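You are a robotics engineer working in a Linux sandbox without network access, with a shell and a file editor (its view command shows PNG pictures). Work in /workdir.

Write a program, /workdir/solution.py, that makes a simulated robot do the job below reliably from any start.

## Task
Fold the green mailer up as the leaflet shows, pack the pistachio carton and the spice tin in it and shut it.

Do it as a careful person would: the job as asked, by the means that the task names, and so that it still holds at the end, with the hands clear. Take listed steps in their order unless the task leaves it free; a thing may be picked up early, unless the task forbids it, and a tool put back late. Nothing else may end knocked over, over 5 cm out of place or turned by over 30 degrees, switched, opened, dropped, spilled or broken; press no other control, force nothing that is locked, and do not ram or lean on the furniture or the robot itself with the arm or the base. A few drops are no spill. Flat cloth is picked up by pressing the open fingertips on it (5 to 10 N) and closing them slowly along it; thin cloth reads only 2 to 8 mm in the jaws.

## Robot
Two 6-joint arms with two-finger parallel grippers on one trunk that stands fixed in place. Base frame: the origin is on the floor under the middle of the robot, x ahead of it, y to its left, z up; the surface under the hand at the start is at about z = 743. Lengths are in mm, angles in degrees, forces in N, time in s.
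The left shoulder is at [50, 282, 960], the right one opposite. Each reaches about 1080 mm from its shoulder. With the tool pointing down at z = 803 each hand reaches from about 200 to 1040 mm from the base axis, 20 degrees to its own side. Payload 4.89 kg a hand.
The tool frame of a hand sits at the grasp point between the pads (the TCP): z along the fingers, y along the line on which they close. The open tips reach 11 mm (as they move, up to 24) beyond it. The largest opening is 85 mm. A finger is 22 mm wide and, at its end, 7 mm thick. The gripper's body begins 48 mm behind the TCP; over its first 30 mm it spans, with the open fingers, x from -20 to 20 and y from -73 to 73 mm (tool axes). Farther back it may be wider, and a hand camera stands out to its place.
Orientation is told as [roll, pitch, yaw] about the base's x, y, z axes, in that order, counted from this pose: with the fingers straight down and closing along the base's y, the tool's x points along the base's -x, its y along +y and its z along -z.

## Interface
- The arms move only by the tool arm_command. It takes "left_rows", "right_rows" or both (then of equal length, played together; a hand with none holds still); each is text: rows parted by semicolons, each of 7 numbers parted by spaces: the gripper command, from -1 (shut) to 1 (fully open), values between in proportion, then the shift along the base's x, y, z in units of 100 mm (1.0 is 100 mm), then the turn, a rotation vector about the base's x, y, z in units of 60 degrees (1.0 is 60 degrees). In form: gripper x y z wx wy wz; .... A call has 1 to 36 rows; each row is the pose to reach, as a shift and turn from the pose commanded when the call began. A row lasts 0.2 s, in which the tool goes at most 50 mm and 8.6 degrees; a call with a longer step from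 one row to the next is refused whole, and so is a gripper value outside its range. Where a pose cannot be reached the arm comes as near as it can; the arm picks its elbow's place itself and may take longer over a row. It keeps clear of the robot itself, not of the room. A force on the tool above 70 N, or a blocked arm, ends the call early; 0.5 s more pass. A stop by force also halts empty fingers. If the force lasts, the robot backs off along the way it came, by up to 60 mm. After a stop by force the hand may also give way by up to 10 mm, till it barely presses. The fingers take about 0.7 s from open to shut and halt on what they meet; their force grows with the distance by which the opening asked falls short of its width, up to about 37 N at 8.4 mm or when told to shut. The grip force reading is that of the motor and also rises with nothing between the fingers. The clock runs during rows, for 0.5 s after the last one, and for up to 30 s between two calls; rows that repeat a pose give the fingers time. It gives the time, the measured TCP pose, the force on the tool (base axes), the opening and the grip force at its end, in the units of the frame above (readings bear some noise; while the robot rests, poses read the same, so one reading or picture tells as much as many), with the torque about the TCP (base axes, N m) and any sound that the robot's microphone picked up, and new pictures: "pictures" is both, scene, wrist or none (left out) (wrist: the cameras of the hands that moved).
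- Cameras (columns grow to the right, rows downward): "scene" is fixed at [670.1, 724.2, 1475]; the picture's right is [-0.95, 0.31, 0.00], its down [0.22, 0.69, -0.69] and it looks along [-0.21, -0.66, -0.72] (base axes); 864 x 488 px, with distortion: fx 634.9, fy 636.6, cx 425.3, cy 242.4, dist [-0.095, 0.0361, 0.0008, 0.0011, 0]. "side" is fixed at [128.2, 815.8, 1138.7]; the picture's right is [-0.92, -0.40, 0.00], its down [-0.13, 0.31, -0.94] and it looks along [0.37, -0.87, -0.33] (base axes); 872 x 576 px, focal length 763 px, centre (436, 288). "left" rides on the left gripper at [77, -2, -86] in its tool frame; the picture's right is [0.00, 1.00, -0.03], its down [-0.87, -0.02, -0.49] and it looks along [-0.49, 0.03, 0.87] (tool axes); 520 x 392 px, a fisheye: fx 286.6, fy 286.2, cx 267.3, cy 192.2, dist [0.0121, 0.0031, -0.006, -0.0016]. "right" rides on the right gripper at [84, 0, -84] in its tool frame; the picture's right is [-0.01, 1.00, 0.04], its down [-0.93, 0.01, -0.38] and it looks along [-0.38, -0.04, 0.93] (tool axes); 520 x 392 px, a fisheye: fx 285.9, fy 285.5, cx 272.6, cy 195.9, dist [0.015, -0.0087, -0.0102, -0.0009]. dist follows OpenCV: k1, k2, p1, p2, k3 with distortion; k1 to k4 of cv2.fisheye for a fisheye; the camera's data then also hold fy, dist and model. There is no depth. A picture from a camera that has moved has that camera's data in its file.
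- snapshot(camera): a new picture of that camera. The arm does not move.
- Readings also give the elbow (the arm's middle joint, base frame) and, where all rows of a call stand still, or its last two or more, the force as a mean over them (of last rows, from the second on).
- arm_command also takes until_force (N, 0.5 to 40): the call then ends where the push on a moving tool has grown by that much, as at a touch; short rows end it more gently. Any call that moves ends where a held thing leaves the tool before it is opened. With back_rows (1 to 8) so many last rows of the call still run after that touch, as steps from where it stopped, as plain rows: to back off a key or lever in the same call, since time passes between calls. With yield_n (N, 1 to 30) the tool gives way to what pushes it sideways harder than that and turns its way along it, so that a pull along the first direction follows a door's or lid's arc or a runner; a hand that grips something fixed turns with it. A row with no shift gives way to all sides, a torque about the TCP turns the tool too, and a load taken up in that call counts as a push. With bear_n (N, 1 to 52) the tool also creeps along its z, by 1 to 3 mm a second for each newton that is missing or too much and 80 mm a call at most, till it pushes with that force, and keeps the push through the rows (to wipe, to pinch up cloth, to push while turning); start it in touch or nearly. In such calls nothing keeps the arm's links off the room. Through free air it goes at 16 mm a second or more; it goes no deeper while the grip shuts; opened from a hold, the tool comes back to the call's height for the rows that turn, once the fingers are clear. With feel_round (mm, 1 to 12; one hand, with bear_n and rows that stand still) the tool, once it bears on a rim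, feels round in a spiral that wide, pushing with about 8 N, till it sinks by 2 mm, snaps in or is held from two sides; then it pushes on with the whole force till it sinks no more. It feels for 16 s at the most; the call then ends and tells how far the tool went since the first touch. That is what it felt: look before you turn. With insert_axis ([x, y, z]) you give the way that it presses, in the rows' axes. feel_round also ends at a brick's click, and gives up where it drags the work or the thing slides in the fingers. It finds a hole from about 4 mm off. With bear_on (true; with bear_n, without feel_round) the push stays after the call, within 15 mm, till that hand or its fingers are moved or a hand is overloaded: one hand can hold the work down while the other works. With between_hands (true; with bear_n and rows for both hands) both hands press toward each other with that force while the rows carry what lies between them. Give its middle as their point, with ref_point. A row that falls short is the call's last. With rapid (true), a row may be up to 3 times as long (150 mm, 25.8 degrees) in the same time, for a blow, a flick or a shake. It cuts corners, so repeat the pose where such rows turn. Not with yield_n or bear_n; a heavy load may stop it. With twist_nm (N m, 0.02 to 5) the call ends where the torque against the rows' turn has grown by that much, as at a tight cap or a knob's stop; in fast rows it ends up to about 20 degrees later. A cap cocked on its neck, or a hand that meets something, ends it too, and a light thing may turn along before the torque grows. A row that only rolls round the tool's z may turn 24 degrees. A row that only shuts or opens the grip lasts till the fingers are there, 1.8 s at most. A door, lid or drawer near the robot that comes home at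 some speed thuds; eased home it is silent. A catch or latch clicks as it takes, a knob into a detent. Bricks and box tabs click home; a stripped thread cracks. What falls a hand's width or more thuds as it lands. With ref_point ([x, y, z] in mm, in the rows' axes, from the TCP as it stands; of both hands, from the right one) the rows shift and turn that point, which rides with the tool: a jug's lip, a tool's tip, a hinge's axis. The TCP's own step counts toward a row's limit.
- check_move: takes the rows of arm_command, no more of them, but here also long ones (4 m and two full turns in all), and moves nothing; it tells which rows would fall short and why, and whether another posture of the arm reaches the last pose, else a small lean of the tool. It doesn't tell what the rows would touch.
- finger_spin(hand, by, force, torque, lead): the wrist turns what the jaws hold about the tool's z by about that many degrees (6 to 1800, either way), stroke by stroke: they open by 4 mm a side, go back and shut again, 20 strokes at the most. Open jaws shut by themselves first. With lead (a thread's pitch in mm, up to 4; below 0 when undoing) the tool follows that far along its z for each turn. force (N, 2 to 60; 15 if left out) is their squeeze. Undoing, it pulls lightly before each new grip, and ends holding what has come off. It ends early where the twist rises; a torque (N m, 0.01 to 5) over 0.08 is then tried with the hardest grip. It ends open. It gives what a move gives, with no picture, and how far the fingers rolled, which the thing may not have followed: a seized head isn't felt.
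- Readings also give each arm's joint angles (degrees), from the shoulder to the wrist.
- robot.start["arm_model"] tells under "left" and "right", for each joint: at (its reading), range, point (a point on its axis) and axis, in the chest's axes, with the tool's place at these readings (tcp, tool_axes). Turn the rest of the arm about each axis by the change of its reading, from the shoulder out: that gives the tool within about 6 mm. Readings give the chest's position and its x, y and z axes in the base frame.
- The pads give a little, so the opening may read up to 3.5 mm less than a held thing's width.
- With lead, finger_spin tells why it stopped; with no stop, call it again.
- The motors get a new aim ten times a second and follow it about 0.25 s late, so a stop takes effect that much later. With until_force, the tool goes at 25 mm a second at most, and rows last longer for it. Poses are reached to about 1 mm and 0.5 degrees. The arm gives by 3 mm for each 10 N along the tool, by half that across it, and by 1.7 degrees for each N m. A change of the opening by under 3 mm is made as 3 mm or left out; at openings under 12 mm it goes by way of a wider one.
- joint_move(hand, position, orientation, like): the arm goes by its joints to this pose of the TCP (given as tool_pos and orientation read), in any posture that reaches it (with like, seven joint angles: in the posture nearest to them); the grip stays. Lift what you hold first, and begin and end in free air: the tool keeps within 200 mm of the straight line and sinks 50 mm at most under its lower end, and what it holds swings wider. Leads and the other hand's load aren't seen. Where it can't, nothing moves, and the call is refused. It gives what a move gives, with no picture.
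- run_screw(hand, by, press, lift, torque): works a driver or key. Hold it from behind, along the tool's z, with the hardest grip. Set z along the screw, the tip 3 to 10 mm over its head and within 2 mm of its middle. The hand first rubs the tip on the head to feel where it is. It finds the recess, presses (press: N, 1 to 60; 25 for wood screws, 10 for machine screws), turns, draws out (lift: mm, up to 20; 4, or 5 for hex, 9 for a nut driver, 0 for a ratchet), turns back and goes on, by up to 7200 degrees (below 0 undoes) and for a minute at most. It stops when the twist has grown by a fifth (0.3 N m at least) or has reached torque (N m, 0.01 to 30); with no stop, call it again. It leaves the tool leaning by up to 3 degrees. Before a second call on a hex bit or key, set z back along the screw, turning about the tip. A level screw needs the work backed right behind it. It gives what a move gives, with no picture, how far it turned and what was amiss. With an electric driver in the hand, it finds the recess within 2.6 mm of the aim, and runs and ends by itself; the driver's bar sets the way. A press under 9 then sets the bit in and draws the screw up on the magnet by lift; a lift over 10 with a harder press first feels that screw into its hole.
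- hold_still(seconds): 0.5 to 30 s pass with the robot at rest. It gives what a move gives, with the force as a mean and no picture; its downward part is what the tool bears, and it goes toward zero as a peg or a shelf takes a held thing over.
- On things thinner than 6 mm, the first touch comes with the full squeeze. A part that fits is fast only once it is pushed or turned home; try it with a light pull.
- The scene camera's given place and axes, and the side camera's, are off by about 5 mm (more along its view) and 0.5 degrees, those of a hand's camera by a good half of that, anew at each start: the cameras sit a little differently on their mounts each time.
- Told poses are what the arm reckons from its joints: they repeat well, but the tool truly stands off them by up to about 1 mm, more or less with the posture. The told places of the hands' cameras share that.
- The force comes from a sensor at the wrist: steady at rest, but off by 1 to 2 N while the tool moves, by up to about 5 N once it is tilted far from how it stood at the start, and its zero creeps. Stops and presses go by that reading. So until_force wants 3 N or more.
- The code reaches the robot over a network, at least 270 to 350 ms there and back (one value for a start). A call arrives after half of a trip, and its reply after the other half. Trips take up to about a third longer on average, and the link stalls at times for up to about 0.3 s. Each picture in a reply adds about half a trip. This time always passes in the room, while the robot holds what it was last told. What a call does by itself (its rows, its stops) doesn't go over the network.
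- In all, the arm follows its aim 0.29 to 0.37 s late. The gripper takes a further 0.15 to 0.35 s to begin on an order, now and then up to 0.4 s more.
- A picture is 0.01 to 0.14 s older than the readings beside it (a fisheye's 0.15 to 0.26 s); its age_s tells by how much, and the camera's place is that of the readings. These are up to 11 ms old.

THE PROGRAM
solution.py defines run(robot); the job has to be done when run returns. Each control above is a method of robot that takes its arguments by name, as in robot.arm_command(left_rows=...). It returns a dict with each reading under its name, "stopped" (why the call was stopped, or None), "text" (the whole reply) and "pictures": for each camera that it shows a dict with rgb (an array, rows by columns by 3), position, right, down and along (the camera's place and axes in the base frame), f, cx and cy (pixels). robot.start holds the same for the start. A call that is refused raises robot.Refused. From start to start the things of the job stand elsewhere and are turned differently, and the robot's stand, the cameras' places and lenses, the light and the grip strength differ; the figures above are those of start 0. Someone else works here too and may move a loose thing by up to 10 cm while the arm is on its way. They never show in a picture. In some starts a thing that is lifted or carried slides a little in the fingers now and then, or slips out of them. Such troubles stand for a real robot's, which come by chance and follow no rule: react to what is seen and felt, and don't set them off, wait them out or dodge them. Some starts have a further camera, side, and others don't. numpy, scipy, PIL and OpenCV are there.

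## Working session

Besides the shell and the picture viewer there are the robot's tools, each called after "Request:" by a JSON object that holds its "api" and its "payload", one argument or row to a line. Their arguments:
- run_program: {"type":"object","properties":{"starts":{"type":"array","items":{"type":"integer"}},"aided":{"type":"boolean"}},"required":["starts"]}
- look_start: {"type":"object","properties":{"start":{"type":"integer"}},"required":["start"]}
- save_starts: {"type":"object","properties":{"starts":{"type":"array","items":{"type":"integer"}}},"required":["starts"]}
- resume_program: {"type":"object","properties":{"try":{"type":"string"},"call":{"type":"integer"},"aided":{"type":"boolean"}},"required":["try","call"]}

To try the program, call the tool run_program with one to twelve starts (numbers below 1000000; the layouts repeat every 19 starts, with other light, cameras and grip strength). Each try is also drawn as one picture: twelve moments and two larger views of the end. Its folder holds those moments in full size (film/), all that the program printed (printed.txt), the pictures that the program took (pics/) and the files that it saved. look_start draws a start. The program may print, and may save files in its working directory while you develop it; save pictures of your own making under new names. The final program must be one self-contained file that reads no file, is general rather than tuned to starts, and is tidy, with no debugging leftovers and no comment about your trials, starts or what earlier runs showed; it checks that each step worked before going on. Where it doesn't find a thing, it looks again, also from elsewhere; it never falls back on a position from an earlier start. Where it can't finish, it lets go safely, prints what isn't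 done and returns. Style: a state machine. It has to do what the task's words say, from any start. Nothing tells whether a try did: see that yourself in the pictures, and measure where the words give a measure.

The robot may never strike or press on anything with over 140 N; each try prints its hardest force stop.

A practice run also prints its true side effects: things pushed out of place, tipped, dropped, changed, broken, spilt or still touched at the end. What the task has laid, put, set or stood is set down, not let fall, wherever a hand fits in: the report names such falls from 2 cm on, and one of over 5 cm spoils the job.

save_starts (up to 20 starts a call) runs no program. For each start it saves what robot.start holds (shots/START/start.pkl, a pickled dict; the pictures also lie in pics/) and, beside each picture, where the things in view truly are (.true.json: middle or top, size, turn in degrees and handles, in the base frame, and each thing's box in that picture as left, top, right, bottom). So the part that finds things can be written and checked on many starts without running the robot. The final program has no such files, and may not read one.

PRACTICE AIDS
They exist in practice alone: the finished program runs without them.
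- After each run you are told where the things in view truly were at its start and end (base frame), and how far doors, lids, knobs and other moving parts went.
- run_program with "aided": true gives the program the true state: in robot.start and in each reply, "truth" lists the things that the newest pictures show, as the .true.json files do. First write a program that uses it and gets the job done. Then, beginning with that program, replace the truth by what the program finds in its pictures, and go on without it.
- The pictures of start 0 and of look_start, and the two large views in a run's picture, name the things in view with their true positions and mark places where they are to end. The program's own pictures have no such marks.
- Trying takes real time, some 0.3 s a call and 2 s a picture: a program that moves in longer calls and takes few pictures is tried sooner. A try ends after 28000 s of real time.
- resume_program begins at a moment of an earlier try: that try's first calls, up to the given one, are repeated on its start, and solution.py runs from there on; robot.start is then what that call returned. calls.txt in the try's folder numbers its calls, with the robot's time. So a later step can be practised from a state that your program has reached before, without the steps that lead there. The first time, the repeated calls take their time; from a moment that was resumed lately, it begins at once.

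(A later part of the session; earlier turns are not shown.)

```bash
cd /workdir && cat src/a_head.py src/b_model.py src/c_arms.py
```

```text
"""Folds the green mailer, packs the pistachio carton and the spice tin in it and shuts it."""
import re

import cv2
import numpy as np
from scipy.spatial.transform import Rotation

X, Y, Z = np.eye(3)
DOWN = np.diag([-1.0, 1.0, -1.0])
RIGHT, LEFT = 1, -1
NAME = {RIGHT: "right", LEFT: "left"}
CARTON, TIN = "pistachio carton", "spice tin"


class Failed(Exception):
    """A step did not work."""


def turn(axis, degrees):
    return Rotation.from_rotvec(np.asarray(axis, float) * degrees, degrees=True).as_matrix()


def turn_vector(matrix):
    return Rotation.from_matrix(matrix).as_rotvec(degrees=True)


def unit(degrees):
    return np.array([np.cos(np.radians(degrees)), np.sin(np.radians(degrees))])


def wrap(degrees, period=360.0):
    return (degrees + period / 2) % period - period / 2


def steps(first, last, size):
    return np.linspace(first, last, max(2, int(np.ceil(abs(last - first) / size)) + 1))


class Frame:
    """A frame on the table top, turned by yaw about the base's z."""

    def __init__(self, origin, yaw):
        self.origin = np.array(origin, float)
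        self.yaw = float(yaw)
        self.axes = turn(Z, yaw)

    def to_base(self, points):
        return np.asarray(points, float) @ self.axes.T + self.origin

    def from_base(self, points):
        return (np.asarray(points, float) - self.origin) @ self.axes

    def moved(self, x=0.0, y=0.0, yaw=0.0, z=0.0):
        return Frame(self.to_base([x, y, z]), self.yaw + yaw)


# ---------------------------------------------------------------------------------------------
# The mailer. Its frame lies on the table under the middle of its floor, with y toward the lid.
# ---------------------------------------------------------------------------------------------

HALF_LENGTH, HALF_DEPTH, WALL, LID = 93.2, 56.5, 61.0, 109.4
CARD, MID = 3.0, 1.5


def rectangle(x0, x1, y0, y1):
    return [(x0, y0), (x1, y0), (x1, y1), (x0, y1)]


def cut_pattern():
    """For each panel of the flat blank: its parent, a point on its crease, that crease's axis, its outline."""
    flap = [(77.5, 227), (77.5, 263), (75, 273), (68, 280.5), (58, 283)]
    ear = np.array([(90, 59.5), (140, 59.5), (142, 62), (142, 100), (118, 113), (90, 115)])
    wing = [(82, 121), (92, 123), (104, 129), (118, 142), (128, 156), (135, 168), (135, 202), (82, 221)]
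    panels = {
        "floor": (None, (0, 56.5), -X, rectangle(-93.2, 93.2, -56.5, 56.5)),
        "front": ("floor", (0, -56.5), -X, rectangle(-90, 90, -117, -56.5)),
        "back": ("floor", (0, 56.5), X, rectangle(-90, 90, 56.5, 117.6)),
        "lid": ("back", (0, 117.6), X, rectangle(-82, 82, 117.6, 227)),
        "flap": ("lid", (0, 227), X, flap + [(-x, y) for x, y in flap[::-1]]),
    }
    for side, name in NAME.items():
        for panel, parent, x, outline in (
                ("front ear", "front", 90, ear * [1, -1]),
                ("back ear", "back", 90, ear),
                ("wing", "lid", 82, wing),
                ("outer", "floor", 93.2, rectangle(93.2, 154.3, -58, 58)),
                ("top", name + " outer", 154.3, rectangle(154.3, 161.1, -54, 54)),
                ("inner", name + " top", 161.1, [(161.1, -54), (221, -51), (221, 51), (161.1, 54)])):
            panels[name + " " + panel] = (parent, (side * x, 0), -side * Y, np.array(outline) * [side, 1])
    return panels


def along_outline(outline, spacing):
    corners = np.array(outline, float)
    points = []
    for a, b in zip(corners, np.roll(corners, -1, axis=0)):
        count = max(1, round(np.linalg.norm(b - a) / spacing))
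        points += [a + (b - a) * (index + 0.5) / count for index in range(count)]
    return points


def at_heights(points, *heights):
    return np.array([(*point, height) for height in heights for point in points])


PANELS = cut_pattern()
CREASES = list(PANELS)[1:]
CORNERS = {name: at_heights(panel[3], 0, CARD) for name, panel in PANELS.items()}
EDGES = {name: at_heights(along_outline(panel[3], 5), 0, CARD) for name, panel in PANELS.items()}


def frame_of(shape):
    """A shape holds the mailer's x, y, z and yaw and the angle of each panel.

    The angles of the floor and the back wall count from the table, since the blank can tip back.
    """
    return Frame([shape["x"], shape["y"], shape["z"]], shape["yaw"])


def panel_places(shape):
    """For each panel, the axes and shift that take its points from the flat blank to the base frame."""
    frame = frame_of(shape)
    places = {}
    angles = shape | {"back": shape["back"] + shape["floor"]}
    bends = turn([PANELS[name][2] * angles[name] for name in PANELS], 1)
    for name, bend in zip(PANELS, bends):
        axes, shift = places.get(PANELS[name][0], (frame.axes, frame.origin))
        hinge = np.array([*PANELS[name][1], MID])
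        places[name] = (axes @ bend, axes @ (hinge - bend @ hinge) + shift)
    return places


def placed(places, points):
    return [points[name] @ axes.T + shift for name, (axes, shift) in places.items()]


# ---------------------------------------------------------------------------------------------
# The arms
# ---------------------------------------------------------------------------------------------

PAD_HALF_WIDTH, PAD_THICKNESS = 10.5, 6.3
FINGER_CORNERS = np.array([[PAD_HALF_WIDTH, PAD_THICKNESS, 0], [7.5, 12.5, -7]])
GIVE_DOWN, GIVE_ACROSS = 0.32, 0.37  # mm for each newton at the fingertips


def pose(x, y, z, camera=-90.0, out=0.0, back=0.0, grip=0.0):
    """A hand's pose in a frame on the table; for the left hand, x and all angles are mirrored.

    x, y, z is the point between the fingertips, camera the bearing of the hand's camera, out and
    back how far the wrist leans toward +x and +y, and grip the opening.
    """
    return np.array([x, y, z, camera, out, back, grip], float)


def shifted(start, x=0.0, y=0.0, z=0.0, grip=None):
    result = start + [x, y, z, 0, 0, 0, 0]
    if grip is not None:
        result[6] = grip
    return result


def tool_axes(camera, out, back):
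    return turn([-back, out, 0], 1) @ turn(Z, camera + 180) @ DOWN


def tool_angles(axes):
    wrist = -axes[:, 2]
    aside = np.hypot(wrist[0], wrist[1]) + 1e-9
    out, back = wrist[:2] / aside * np.degrees(np.arctan2(aside, wrist[2]))
    upright = turn([back, -out, 0], 1) @ axes
    return wrap(np.degrees(np.arctan2(upright[1, 0], upright[0, 0])) + 70) - 70, out, back


def tip_reach(grip):
    """How far the fingertips stand beyond the TCP; the fingers swing on 57.5 mm links."""
    return np.sqrt(57.5 ** 2 - (grip / 2 - 5.7) ** 2) - 33.0


def touching(point, normal, camera=-90.0, out=0.0, back=0.0):
    """The pose in which the shut fingertips, beside the point, just touch a plane.

    The normal points from the fingers into the plane.
    """
    normal = np.asarray(normal, float)
    x, y, z = normal @ tool_axes(camera, out, back)
    return pose(*(point - normal * max(FINGER_CORNERS @ [abs(x), abs(y), z])), camera, out, back)


class Arms:
    """Moves both hands along paths of poses given in self.frame."""

    def __init__(self, robot):
        self.robot = robot
        self.reading = robot.start
        self.frame = Frame([0, 0, 0], -90)
        self.clicks = 0
        self.aim = {}
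        for hand in NAME:
            self.aim[hand] = (*self.tool(hand), min(85.0, self.opening(hand)))

    def tool(self, hand):
        angles = self.reading[NAME[hand] + "_orientation"]
        axes = Rotation.from_euler("xyz", angles, degrees=True).as_matrix() @ DOWN
        return np.array(self.reading[NAME[hand] + "_tool_pos"], float), axes

    def opening(self, hand):
        return self.reading[NAME[hand] + "_grip_width"]

    def force(self, hand):
        return np.array(self.reading[NAME[hand] + "_wrist_force"]) @ self.frame.axes * [hand, 1, 1]

    def to_tool(self, hand, where, frame=None):
        frame = frame or self.frame
        axes = frame.axes @ np.diag([hand, 1, 1]) @ tool_axes(*where[3:6]) @ np.diag([1, hand, 1])
        tip = frame.to_base(where[:3] * [hand, 1, 1])
        return tip - axes[:, 2] * tip_reach(where[6]), axes, where[6]

    def to_pose(self, hand, position, axes, grip):
        tip = self.frame.from_base(position + axes[:, 2] * tip_reach(grip)) * [hand, 1, 1]
        axes = np.diag([hand, 1, 1]) @ self.frame.axes.T @ axes @ np.diag([1, hand, 1])
        return pose(*tip, *tool_angles(axes), grip)

    def at(self, hand):
        """Where the hand is."""
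        return self.to_pose(hand, *self.tool(hand), self.opening(hand))

    def sent(self, hand):
        """Where the hand was told to be."""
        return self.to_pose(hand, *self.aim[hand])

    def settle(self, *hands):
        """Takes the measured poses of hands in free air as their commanded ones."""
        self.reading = self.robot.hold_still(seconds=0.5)
        for hand in hands:
            self.aim[hand] = (*self.tool(hand), self.aim[hand][2])

    def reaches(self, hand, *path):
        path = [(self.sent(hand) + path[0]) / 2, *path]
        rows = "; ".join(self.row_text(hand, self.to_tool(hand, where)) for where in path)
        return "fall short" not in self.robot.check_move(**{NAME[hand] + "_rows": rows})["text"]

    def swing(self, hand, where):
        """Goes to a pose by the joints, where the straight way is barred."""
        position, axes, _ = self.to_tool(hand, where)
        angles = Rotation.from_matrix(axes @ DOWN).as_euler("xyz", degrees=True)
        self.robot.joint_move(hand=NAME[hand], position=position.tolist(), orientation=angles.tolist())
        self.settle(hand)

    def move(self, hand, *path, **options):
        return self.move_both({hand: path}, **options)

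    def move_both(self, paths, speed=200.0, carrying=False, leeway=8.0, **options):
        """Runs the hands' paths together, pose by pose. Returns whether until_force ended them."""
        rows, stuck = self.sample(paths, speed), 0
        while rows and stuck < 16:
            part = [{hand: self.to_tool(hand, where) for hand, where in row.items()} for row in rows[:24]]
            texts = {NAME[hand] + "_rows": "; ".join(self.row_text(hand, row[hand]) for row in part)
                     for hand in part[0]}
            self.reading = self.robot.arm_command(**texts, **options)
            self.clicks += self.reading["text"].count("click")
            stopped = self.reading["stopped"] or ""
            short = re.search(r"out of reach.*?rows? (\d+)", self.reading["text"])
            ended = re.search(r"row (\d+)", stopped) or short
            done = min(int(ended[1]), len(part)) if ended else len(part)
            self.aim.update(part[done - 1])
            rest = {hand: [row[hand] for row in rows[done - bool(stopped):]] for hand in part[0]}
            if stopped:
                # A stop takes the push off the resting hand too, so its pose is given again.
                rest = {hand: [self.sent(hand)] for hand in NAME} | rest
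            for hand in rest if stopped or short else ():
                self.aim[hand] = (*self.tool(hand), self.aim[hand][2])
            if "as much as was asked" in stopped:
                return True
            if stopped and (carrying or "left the tool" not in stopped):
                raise Failed(stopped)
            if short and any(abs(self.sent(hand) - where)[:3].max() > (12 if where[2] < 80 else 60)
                             for hand, where in rows[done - 1].items()):
                break
            rows, stuck = self.sample(rest, speed), stuck + bool(ended)
        if max(abs(self.sent(hand) - path[-1])[:3].max() for hand, path in paths.items()) > leeway:
            raise Failed("a hand does not reach its place")
        return False

    def sample(self, paths, speed):
        rows = []
        here = {hand: self.sent(hand) for hand in paths}
        for index in range(max(len(path) for path in paths.values())):
            there = {hand: path[min(index, len(path) - 1)] for hand, path in paths.items()}
            count = 1.0
            for hand in paths:
                change = there[hand] - here[hand]
                pace = min(speed, 90.0) if there[hand][2] < 50 else speed
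                count = max(count, np.linalg.norm(change[:3]) / (0.2 * pace),
                            (abs(change[3]) + np.linalg.norm(change[4:6])) / 8.3,
                            abs(change[6]) / (0.2 * min(speed, 100.0)))
            count = int(np.ceil(count - 1e-6))
            rows += [{hand: here[hand] + share * (there[hand] - here[hand]) for hand in paths}
                     for share in np.arange(1, count + 1) / count]
            here = there
        return rows

    def row_text(self, hand, target):
        position, axes, grip = target
        shift = (position - self.aim[hand][0]) / 100
        twist = turn_vector(axes @ self.aim[hand][1].T) / 60
        return " ".join("%.5f" % value for value in (np.clip(grip / 42.5 - 1, -1, 1), *shift, *twist))
```

```bash
cd /workdir && cat src/e_job.py
```

```text
# ---------------------------------------------------------------------------------------------
# The handwork
# ---------------------------------------------------------------------------------------------

AJAR = 44.0  # the lid's tilt at which its wings are inside the box
LID_PUSH = 4.0  # how far the springy lid pushes the light box back while the hands change over
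SLIP = 1.25  # the fingers' way for each unit by which they slide the card
HOVER = 125.0  # the height from which a hand looks at what it is to pick up
PARK = pose(185, -60, 255, camera=-22, out=23, back=-9, grip=85)
ON_RIM = pose(97, -18, 63.5, camera=0, out=25)
TIN_SPOT, CARTON_SPOT = pose(12, 16, 8.5, back=-18), pose(0, -17, 6.5)


class Hands:
    """The handwork, in the mailer's frame."""

    def __init__(self, arms):
        self.arms = arms

    # Holding and prying ------------------------------------------------------------------------

    def park(self, where=PARK):
        """Draws both hands back along their fingers and takes them to where they see the mailer."""
        arms = self.arms
        facing = Frame(arms.frame.origin, np.clip(arms.frame.yaw, -105, -60))
        paths = {}
        for hand in NAME:
            here, there = arms.sent(hand), arms.to_pose(hand, *arms.to_tool(hand, where, facing))
            wrist = -tool_axes(*here[3:6])[:, 2]
            clear = shifted(here, *(wrist * np.clip(120 - here[2], 0, 100)))
            paths[hand] = [clear, shifted(there, grip=here[6]), there]
        arms.move_both(paths, leeway=60)
        arms.settle(*NAME)

    def let_go(self):
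        """Frees whatever the jaws hold, then parks."""
        arms = self.arms
        for hand in NAME:
            if arms.opening(hand) > arms.sent(hand)[6] + 1:
                arms.move(hand, *[shifted(arms.sent(hand), grip=min(85, arms.opening(hand) + 12))] * 4, speed=40)
        try:
            self.park()
        except Failed:
            for hand in NAME:
                self.lift(hand, 120)
                arms.swing(hand, PARK)
            self.park()

    def feel_height(self, hand):
        """The table's height, felt through the blank."""
        arms = self.arms
        arms.move(hand, pose(125, 0, 60, camera=-30), pose(125, 0, 16, camera=-30))
        if not arms.move(hand, pose(125, 0, -14, camera=-30), speed=10, until_force=4):
            raise Failed("no table under the hand")
        height = arms.frame.origin[2] + arms.at(hand)[2] - CARD
        arms.move(hand, pose(125, 0, 60, camera=-30))
        arms.settle(*NAME)
        return height

    def slide(self, spot, target):
        """Both hands press on the mailer at that spot and slide it to the target frame."""
        arms, start = self.arms, self.arms.frame
        arms.move_both(dict.fromkeys(NAME, [shifted(spot, x=20, y=-10, z=60), shifted(spot, z=8)]))
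        for hand in NAME:
            self.hold(hand, spot, 10)
        frames = [Frame(start.origin + min(SLIP, 1.6 * share) * (target.origin - start.origin),
                        start.yaw + share * (target.yaw - start.yaw)) for share in np.linspace(0.1, SLIP, 10)]
        arms.move_both({hand: [arms.to_pose(hand, *arms.to_tool(hand, arms.sent(hand), frame)) for frame in frames]
                        for hand in NAME}, speed=50)
        arms.frame = frames[-1]
        arms.move_both(dict.fromkeys(NAME, [shifted(spot, z=8)]), speed=30)

    def lift(self, hand, height=90):
        here = self.arms.sent(hand)
        if here[2] < height:
            rise = height - here[2]
            self.arms.move(hand, shifted(here, z=min(20, rise)), shifted(here, z=rise, grip=min(85, 1.25 * here[6])))

    def hold(self, hand, spot, force):
        """Presses the fingertips on the card with that force; the hand stands just above the spot."""
        arms = self.arms
        free = np.clip(arms.force(hand)[2], -4, 4)
        lean = spot[4:6]
        skew = -0.11 * np.sin(np.radians(2 * lean))
        target = shifted(spot, *(skew * force), -GIVE_DOWN * force)
        arms.move(hand, spot, target, speed=30)
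        for _ in range(3):
            missing = force - (arms.force(hand)[2] - free)
            if abs(missing) < 0.2 * force:
                return
            target = shifted(target, z=-np.clip(GIVE_DOWN * missing, -5, 5))
            arms.move(hand, target, speed=30)
        raise Failed("the hand does not bear on the card")

    def pry(self, hand, hinge, outward, length, angle, first_push, push):
        """Lifts a flat panel by pushing at its free edge while the finger follows it upward.

        Returns the highest angle at which the finger still felt the panel.
        """
        arms = self.arms
        outward = np.asarray(outward, float)
        finger = PAD_THICKNESS if outward[1] else PAD_HALF_WIDTH

        def on_edge(radius, degrees, level):
            c, s = unit(degrees)
            point = np.append(hinge + outward * (radius * c + MID * s + finger),
                              level + radius * s + MID * (1 - c))
            return pose(*point, camera=0)

        arms.move(hand, on_edge(length + 9, 0, 80), on_edge(length + 9, 0, 8))
        free = arms.force(hand)
        arms.move(hand, on_edge(length + 7, 0, -2.5), speed=25)
        level = arms.at(hand)[2] - 0.7
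        radius = length - 1.5
        for _ in range(6):
            arms.move(hand, on_edge(radius, 0, level), speed=20)
            missing = first_push - (arms.force(hand) - free)[:2] @ outward
            if missing < 1.5:
                break
            radius -= min(2.2, GIVE_ACROSS * missing)
        else:
            return 0
        radius += GIVE_ACROSS * (first_push - missing)

        def lifting(degrees):
            force = np.interp(degrees, [0, 6, 18, 40], [first_push, push, push + 3, push])
            return on_edge(radius - GIVE_ACROSS * force, degrees, level)

        def felt(degrees):
            c, s = unit(degrees)
            return (arms.force(hand) - free) @ [*outward * c, s]

        for a0, a1 in ((2, 4), (6, 8), (10, 14), (16, 22), (24, 32)):
            arms.move(hand, *map(lifting, steps(a0, a1, 2)), speed=25)
            radius -= GIVE_ACROSS * np.clip(8.5 - felt(a1), 0, 5)
        reached = 32 if felt(32) > 3 else 0
        arms.move(hand, *map(lifting, steps(34, angle, 4)), speed=50)
        reached = angle if felt(angle) > 3 else reached
        path = [on_edge(radius - GIVE_ACROSS * push * np.interp(a, [0.5 * angle, angle], [0.2, 1]), a, level)
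                for a in steps(angle, 0.5 * angle, 6)]
        arms.move(hand, *path, on_edge(radius + 14, 0.4 * angle, level), speed=80)
        return reached

    def hold_side_panel(self, hand, force=20, x=188):
        """Holds the blank by the side panel that lies flat on this hand's side."""
        spot = pose(x, 0, 5.5, camera=0, out=15, grip=56)
        self.lift(hand)
        self.arms.move(hand, shifted(spot, x=20, z=90), shifted(spot, z=8))
        self.hold(hand, spot, force)

    # The walls ---------------------------------------------------------------------------------

    def crease_back_wall(self, hand):
        """Holds the back wall flat and lifts the floor, which bends the crease between them."""
        arms, other = self.arms, -hand
        spot = touching([22, 84, 3], -Z, camera=0, out=30, back=5)
        arms.move(other, shifted(spot, z=100), shifted(spot, z=8))
        self.hold(other, spot, 32)
        if self.pry(hand, np.array([-28, HALF_DEPTH]), -Y[:2], 173.5, 54, 9, 9) < 54:
            raise Failed("the blank slipped off the finger")

    def crease_front_wall(self, hand):
        arms, other = self.arms, -hand
        spot = touching([22, 15, 3], -Z, camera=0, out=30, back=5)
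        arms.move_both({other: [shifted(arms.sent(other), z=35)], hand: [shifted(arms.sent(hand), y=-25)]}, speed=60)
        arms.move(other, shifted(arms.sent(other), z=15), shifted(spot, y=8, z=40), shifted(spot, y=5, z=25))
        arms.move(other, shifted(spot, y=1, z=8), speed=40)
        self.hold(other, spot, 36)
        self.pry(hand, np.array([-28, -HALF_DEPTH]), -Y[:2], 60.5, 64, 12, 14)

    def fold_front_wall(self, hand, first, angle):
        arms = self.arms

        def before(a):
            lean = np.interp(a, [90, 140], [15, 0])
            c, s = unit(a)
            steep = unit(max(a, 90 - lean))
            out, up = 60.5 * unit(a) + MID * np.array([s, -c]) - 17 * steep
            return touching(np.array([-28, -HALF_DEPTH - out, MID + up]), [0, *steep[::-1]], camera=0, back=-lean)

        start = before(first)
        arms.move(hand, shifted(start, y=-15, z=25), shifted(start, y=-10))
        arms.move(hand, start, speed=40)
        arms.move(hand, *[before(a) for a in steps(first, angle, 8)], speed=60)
        arms.move(hand, *[before(a) for a in steps(angle, 55, 12)], speed=80)
        arms.move(hand, shifted(arms.sent(hand), y=-10, z=20), shifted(arms.sent(hand), y=-10, z=80))

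    def fold_back_wall(self, hand, first, angle, last):
        arms = self.arms

        def behind(a):
            c, s = unit(a)
            radius = np.interp(a, [20, 140], [200, 212])
            x, out = np.interp(a, [8, 25], [58, 50]), np.interp(a, [110, 145], [57, 35])
            point = np.array([x, HALF_DEPTH + radius * c + MID * s, MID + radius * s - MID * c])
            return touching(point, [0, -s, c], out=out)

        start = behind(first)
        arms.move(hand, shifted(start, x=130, y=-60, z=150), shifted(start, x=70, z=100), shifted(start, x=50))
        arms.move(hand, start, speed=80)
        arms.move(hand, *[behind(a) for a in steps(first, angle, 6)], speed=110)
        arms.move(hand, *[behind(a) for a in steps(angle, last, 8)], speed=140)
        arms.move(hand, shifted(arms.sent(hand), x=130, z=30), pose(230, 0, 230, -60, 30))

    def fold_ears(self, hand, angle):
        arms = self.arms

        def outside(a, end, height):
            """end is 1 for the back ear and -1 for the front ear."""
            c, s = unit(a)
            radius = np.interp(a, [30, 90], [41, 36])
            out = np.interp(a, [60, 130], [45, 0]) if end > 0 else np.interp(a, [45, 120], [20, 0])
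            back = np.interp(a, [25, 70], [0, -24]) if end > 0 else 0
            y, z = [HALF_DEPTH, MID] + height * unit(80) + (radius * s - MID * c) * unit(170)
            return touching(np.array([90 + radius * c + MID * s, end * y, z]), [-s, -end * c, 0], out=out, back=back)

        self.lift(hand)
        for end in (1, -1):
            start = shifted(outside(0, end, 30), y=end * 26, z=-6)
            arms.move(hand, start + [55, 0, 90, 0, -0.3 * start[4], 0, 0], start + [30, 0, 10, 0, -6, 0, 0], start)
            for a0, a1 in ((0, 45), (50, 90), (95, 130), (135, angle)):
                arms.move(hand, *[outside(a, end, 30 - a / 16) for a in steps(a0, a1, 12)], speed=60)
            arms.move(hand, *[outside(a, end, 14 + a / 20) for a in steps(angle, 65, 15)], speed=80)
            arms.move(hand, shifted(arms.sent(hand), x=20, z=3), shifted(arms.sent(hand), x=45, z=30))

    def hold_floor(self, hand, camera=-55):
        spot = touching([25, -4, CARD], -Z, camera=camera, out=18, back=-3.5)
        self.arms.move(hand, shifted(spot, x=30, y=-25, z=130), shifted(spot, z=8))
        self.hold(hand, spot, 30)

    def crease_side(self, hand):
        return self.pry(hand, np.array([158.2, -4]), X[:2], 62.8, 68, 8, 10)

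    def bend_side(self, hand, *corners):
        """Pushes on the inner wall through these pairs of the outer wall's angle and the bend above it."""
        arms = self.arms
        start = on_side(*corners[0], 46, y=-4)
        arms.move(hand, shifted(start, x=12, z=15), shifted(start, x=8))
        for first, last in zip(corners, corners[1:]):
            count = int(np.abs(np.subtract(last, first)).max() // 8) + 2
            arms.move(hand, *[on_side(*angles, 46, y=-4) for angles in np.linspace(first, last, count)], speed=70)

    def push_ears_in(self, hand):
        """Takes the ears off the outer wall, which they would wedge down."""
        start = pose(118, -4, 36, camera=0, grip=24)
        self.arms.move(hand, shifted(start, y=-15, z=70), shifted(start, z=20))
        self.arms.move(hand, start, *[shifted(start, x=-15, z=-8)] * 2, shifted(start, x=-8, z=15), speed=40)
        self.arms.move(hand, shifted(start, y=-15, z=85))

    def roll_side(self, hand, outer):
        """Rolls the side over once, so that its inner wall stays bent."""
        below = np.clip(outer - 12, 6, 33)
        self.arms.move(hand, shifted(on_side(below, 26, 46, y=-4), x=14, z=70))
        self.bend_side(hand, (below, 26), (np.clip(outer, 28, 45), 60), (90, 60), (90, 102), (38, 40))

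    def stand_side(self, hand):
        """Stands the outer wall up and ends with the fingertips flat on its top."""
        arms = self.arms
        arms.move(hand, shifted(on_side(48, 55, 9), x=14), on_side(48, 55, 9), speed=60)
        arms.move(hand, *[on_side(a, 55 + (a - 48) / 3, 9) for a in steps(54, 87, 8)], speed=40)
        arms.move(hand, *[on_side(87, a, 9) for a in steps(76, 95, 8)], speed=30)

    def stand_creased_side(self, hand):
        """Stands up an outer wall whose rim is creased already, and slides the fingertips onto that rim."""
        arms, start = self.arms, on_side(55, 0, -14)
        arms.move(hand, shifted(start, x=15, z=90), start)
        arms.move(hand, *[on_side(a, 0, -14) for a in steps(60, 88, 7)], speed=40)
        climb = ((105, 58), (101, 63), (95, 65), (89, 64.5), (86, 64.5))
        arms.move(hand, *[pose(x, -16, z, camera=0, out=25) for x, z in climb], speed=20)

    def square_walls(self, hand):
        """Draws both walls upright by the top edges of the two ears on this hand's side."""
        arms = self.arms
        self.lift(hand, 85)
        arms.move(hand, pose(99, 0, 85, camera=0, grip=85), pose(99, 0, 68, camera=0, grip=85))
        arms.move(hand, *[pose(x, y, z, camera=0, back=-1, grip=grip) for grip, x, y, z in (
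            (85, 99, 1, 61), (70, 96, 1, 57), (54, 92, 0, 52), (38, 88, 0, 47), (26, 86, -1, 44))], speed=25)
        arms.move(hand, *[pose(87, -1, 48, camera=0, back=-1, grip=31)] * 2, speed=25)

    def crease_rim(self, hand):
        """Presses the top of the side wall half way over."""
        arms = self.arms
        top = on_side(90, 92, 9)
        free = min(arms.force(hand)[2], 2)
        arms.move(hand, top + [0, 0, -4, 0, -8, 0, 0], speed=20)
        level = arms.at(hand)[2]
        for depth in np.arange(7, 23, 1.1):
            arms.move(hand, top + [-(depth - 6) / 2.2, 0, -depth, 0, -8, 0, 0], speed=20)
            if arms.at(hand)[2] < max(level - 1.9, 67):
                break
        else:
            raise Failed("the rim of a side wall does not crease")
        if arms.force(hand)[2] - free < 4:
            raise Failed("the side wall does not stand")

    def tuck_inner_wall(self, hand, loose_ears, tabs):
        """The other hand swings the inner wall down, this one presses its tabs into the floor."""
        arms, other = self.arms, -hand

        def against(a, lift=0.0):
            c, s = unit(a)
            x, z = [-87, 66 + lift] + 50 * np.array([c, -s]) + MID * np.array([s, c])
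            return touching(np.array([x, -8, z]), [-s, 0, -c], out=57)

        leaning = on_rim(40, 20)
        for attempt, beyond in enumerate((100, 103, 105)):
            arms.move(hand, *[on_rim(out, 12) for out in (0, 10, 20, 30)], speed=30)
            if attempt and loose_ears:
                self.square_walls(other)
            arms.move(hand, leaning, speed=30)
            self.lift(other, 100)
            arms.move(other, pose(70, -20, 130, -45, 25), shifted(against(10), x=40, z=50), against(0))
            if arms.force(hand)[2] < 7:
                raise Failed("the hand slipped off the rim")
            if attempt == 2 or arms.move(other, *map(against, steps(10, 70, 10)), speed=25, until_force=12):
                # A wall that leans in over the inner wall springs back once the ears are eased.
                arms.move(other, against(30), against(0), speed=60)
                arms.move(hand, shifted(leaning, x=7), shifted(leaning, x=7), shifted(leaning, x=2), speed=20)
                arms.move(other, *map(against, steps(10, 70, 10)), speed=40)
            arms.move(other, against(80, 1), against(90, 3.5), against(beyond, 4), speed=25)
            arms.move(hand, *[on_rim(out, 15) for out in (30, 20, 10)], on_rim(0, 25), speed=30)
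            arms.move_both({hand: [on_rim(0, 58)], other: [against(beyond - 3, -2)]}, speed=15)
            arms.move(other, against(70), against(10), shifted(against(10), x=40, z=55), pose(70, -20, 140, -70, 30))
            if arms.clicks >= tabs:
                break
        arms.move(hand, on_rim(0, -20), shifted(on_rim(0, 0), x=50, y=-15, z=25), speed=60)

    # The contents ------------------------------------------------------------------------------

    def on_item(self, hand, item, place):
        """The jaws on the tin or, off its middle, on the carton, in the best pose that the arm reaches."""
        frame = self.arms.frame
        x, y, _ = frame.from_base(place.origin) * [hand, 1, 1]
        if item == TIN:
            cameras = np.interp(x, [150, 260, 330], [-10, -90, -150]) + np.array([0, -45, -90, 45, 90])
            spots = [pose(x, y, 6, camera, *(18 * unit(camera))) for camera in cameras]
        else:
            first = wrap(hand * (place.yaw - frame.yaw) + 35, 180) - 35
            spots = [pose(*([x, y] + 20 * unit(camera)), 4, camera) for camera in (first, wrap(first + 250) - 70)]
        for spot in spots:
            if self.arms.reaches(hand, shifted(spot, z=HOVER), spot):
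                return spot
        raise Failed("the %s is out of reach" % item)

    def pick_up(self, hand, spot):
        """Takes the carton or the tin with no more squeeze than it needs. Returns its width."""
        arms = self.arms
        arms.move(hand, shifted(spot, z=60, grip=85), shifted(spot, z=25, grip=85))
        if arms.move(hand, shifted(spot, z=4, grip=85), speed=25, until_force=6):
            raise Failed("a finger came down on something")
        for grip in np.arange(62, 38, -3.1):
            arms.move(hand, *[shifted(spot, grip=grip)] * 3, speed=40)
            if arms.reading[NAME[hand] + "_gripper_force"] > 14:
                break
        else:
            raise Failed("the jaws are empty")
        arms.move(hand, shifted(spot, z=14, grip=grip), speed=60, carrying=True)
        return arms.opening(hand)

    def set_down(self, hand, spot, over):
        """Carries what the hand holds to the spot, the last stretch at that height, and lets go there."""
        arms = self.arms
        here = arms.sent(hand)
        spot = shifted(spot, grip=here[6])
        if here[0] > 205 > spot[0]:
            here = shifted(spot, x=205 - spot[0], y=-15, z=12)
        path = [shifted(spot, z=height) for height in (over, 44, 26) if height <= over]
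        arms.move(hand, here, shifted(here, z=path[0][2] - here[2]), *path, speed=245, carrying=True)
        arms.move(hand, shifted(spot, z=9), speed=70, carrying=True)
        arms.move(hand, spot, speed=15, carrying=True, until_force=5)
        loose = shifted(arms.sent(hand), grip=arms.opening(hand) + 9)
        arms.move(hand, *[loose] * 4, speed=40)
        arms.move(hand, shifted(loose, z=30), speed=50)

    def push_tin_aside(self, hand, x, y, width):
        start = pose(x - width / 2 - 16, np.clip(y, -16, 16), 10, back=np.interp(y, [-16, 16], [0, -18]))
        end = shifted(start, x=75 - width - PAD_THICKNESS - start[0])
        self.arms.move(hand, shifted(start, y=-25, z=110), shifted(start, y=-8, z=30))
        self.arms.move(hand, start, end, speed=50)
        self.arms.move(hand, shifted(end, x=-8), shifted(end, x=-8, y=-20, z=90))

    # The lid -----------------------------------------------------------------------------------

    def hold_rim(self, hand, force=22):
        self.arms.move(hand, shifted(ON_RIM, x=45, y=-15, z=50), shifted(ON_RIM, z=8))
        self.hold(hand, ON_RIM, force)
        self.arms.move(hand, shifted(self.arms.sent(hand), y=-2), speed=30)

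    def crease_flap(self, hand):
        """Takes the flap by its faces and bends it forward."""
        arms = self.arms

        def on_flap(angle, grip=0, radius=24):
            tilt = np.interp(angle, [0, 60], [4, -4])
            c, s = unit(angle)
            return pose(15, *on_lid(tilt, LID + radius * c, radius * s), camera=0, back=-tilt - angle, grip=grip)

        arms.move(hand, shifted(on_flap(0, 60, 75), x=190, y=-20), on_flap(0, 60, 75))
        arms.move(hand, on_flap(0, 60), speed=80)
        arms.move(hand, *[on_flap(0)] * 3, speed=50)
        for a0, a1 in ((0, 30), (36, 68)):
            arms.move(hand, *map(on_flap, steps(a0, a1, 6)), speed=40)
        arms.move(hand, *map(on_flap, steps(62, 36, 8)), *[on_flap(36, 50)] * 3, speed=60)
        clear = on_flap(36, 50, 80)
        arms.move(hand, clear, shifted(clear, x=190))

    def tuck_wings(self, hand, angle, tilt):
        """Each hand takes a wing, turns it in and leads it inside the side wall; then this one takes the lid."""
        arms = self.arms

        def both(path, **options):
            return arms.move_both({LEFT: path, RIGHT: path}, **options)

        grip = np.interp(angle, [0, 45], [50, 34])
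        both([shifted(on_wing(angle, tilt, grip, 50), x=40), on_wing(angle, tilt, grip, 50)])
        both([on_wing(angle, tilt, grip)], speed=80)
        both([on_wing(angle, tilt)] * 3, speed=50)
        both([on_wing(*angles) for angles in np.linspace((angle, tilt), (60, 4), 11)], speed=40)
        both([on_wing(a, 4) for a in steps(65, 94, 6)], speed=40)
        both([on_wing(94, a) for a in steps(4, AJAR, 5)] + [on_wing(89, AJAR)], speed=40)
        self.leave_wing(hand)
        self.straddle_lid(hand)
        self.leave_wing(-hand)
        arms.move(-hand, pose(170, -30, 120, camera=0, out=25))
        self.hold_rim(-hand)
        arms.frame = arms.frame.moved(y=LID_PUSH)

    def leave_wing(self, hand):
        self.arms.move(hand, *[on_wing(89, AJAR, 16)] * 3, speed=40)
        clear = on_wing(89, AJAR, 16, 38)
        self.arms.move(hand, clear, clear + [90, 0, 5, 0, 0, 16, 0], speed=80, leeway=25)

    def reopen_lid(self, hand):
        """Lifts a lid whose flap has missed the box until it is ajar, and takes it anew."""
        path = [pose(62, *(on_lid(tilt, LID + 19, 18) - [0, 24]), out=57) for tilt in steps(88, AJAR - 3, 6)]
        self.hold_rim(-hand)
        self.arms.move(hand, shifted(path[0], x=70, y=-15, z=80), shifted(path[0], x=55, y=-10))
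        self.arms.move(hand, *path, shifted(path[-1], x=65, z=5), speed=50)
        self.straddle_lid(hand)

    def straddle_lid(self, hand):
        start = shifted(astride(AJAR, 38), y=2)
        self.arms.move(hand, shifted(start, x=150, z=70), shifted(start, z=45))
        self.arms.move(hand, start, speed=50)

    def shut_lid(self, hand):
        """Bends the flap between the fingertips, leads it in and presses the lid down."""
        def on_top(tilt, lean, depth=0.0):
            y, z = on_lid(tilt, LID - 32, -MID) - 30 * unit(lean)
            return pose(20, y, z - depth, camera=0, back=-lean, grip=60)

        for tilt, angle in ((45, 55), (46, 72), (48, 94), (50, 116), (56, 122), (62, 120), (68, 110)):
            self.arms.move(hand, astride(tilt, angle), speed=30)
        for tilt, lean, depth in ((70, 25, 0), (78, 12, 0), (84, 5, 0), (90, 0, 0), (90, -3, 4), (90, -3, 8)):
            self.arms.move(hand, on_top(tilt, lean, depth), speed=30)
        self.arms.move(hand, on_top(90, 0, -50), speed=50)


def astride(tilt, angle):
    """One fingertip on the outside of the lid, the other on that of the flap, which is bent by angle."""
    c, s = unit(angle)
    rear = on_lid(tilt, LID - 32, -MID)
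    span = rear - on_lid(tilt, LID + 34 * c + MID * s, 34 * s - MID * c)
    grip, lean = np.linalg.norm(span), np.degrees(np.arctan2(span[1], span[0]))
    return pose(20, *(rear - grip / 2 * unit(lean)), camera=0, back=-lean, grip=grip)


def on_wing(angle, tilt, grip=0.0, above=0.0):
    """The jaws on a wing that is turned in by angle."""
    axes = turn(X, tilt) @ turn(Z, -angle) @ turn(Y, 12) @ turn(Z, 180) @ DOWN
    c, s = unit(angle)
    tip = np.array([82 + 38 * c, *on_lid(tilt, 71, 38 * s)]) - above * axes[:, 2]
    return pose(*tip, *tool_angles(axes), grip)


def on_lid(tilt, along, inward):
    """y and z of a point that lies so far along the lid and inside it; tilt counts from upright."""
    return np.array([HALF_DEPTH + 1, WALL + MID]) + along * unit(90 + tilt) + inward * unit(180 + tilt)


def on_side(outer, bend, radius, y=-16):
    """The fingertips' inner corner on the outside of an inner wall, radius from its crease."""
    a = outer + bend
    lean = np.interp(a, [120, 165], [15, 0])
    c, s = unit(a)
    edge = [HALF_LENGTH, MID] + 61 * unit(outer) + 7 * unit(outer + 10) + 62 * unit(a) + MID * np.array([s, -c])
    x, z = edge - (62 - radius) * unit(max(a, 90 - lean)) + PAD_HALF_WIDTH * unit(-lean)
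    return pose(x, y, z, camera=0, out=lean)


def on_rim(out, force):
    """The fingertips rolled on the half-creased rim of a side wall to that lean."""
    x, z = np.array([86.5, 67]) - 1.5 * unit(-out)
    return pose(x - 0.11 * force * np.sin(np.radians(2 * out)), -16, z - GIVE_DOWN * force, camera=0, out=out)
```

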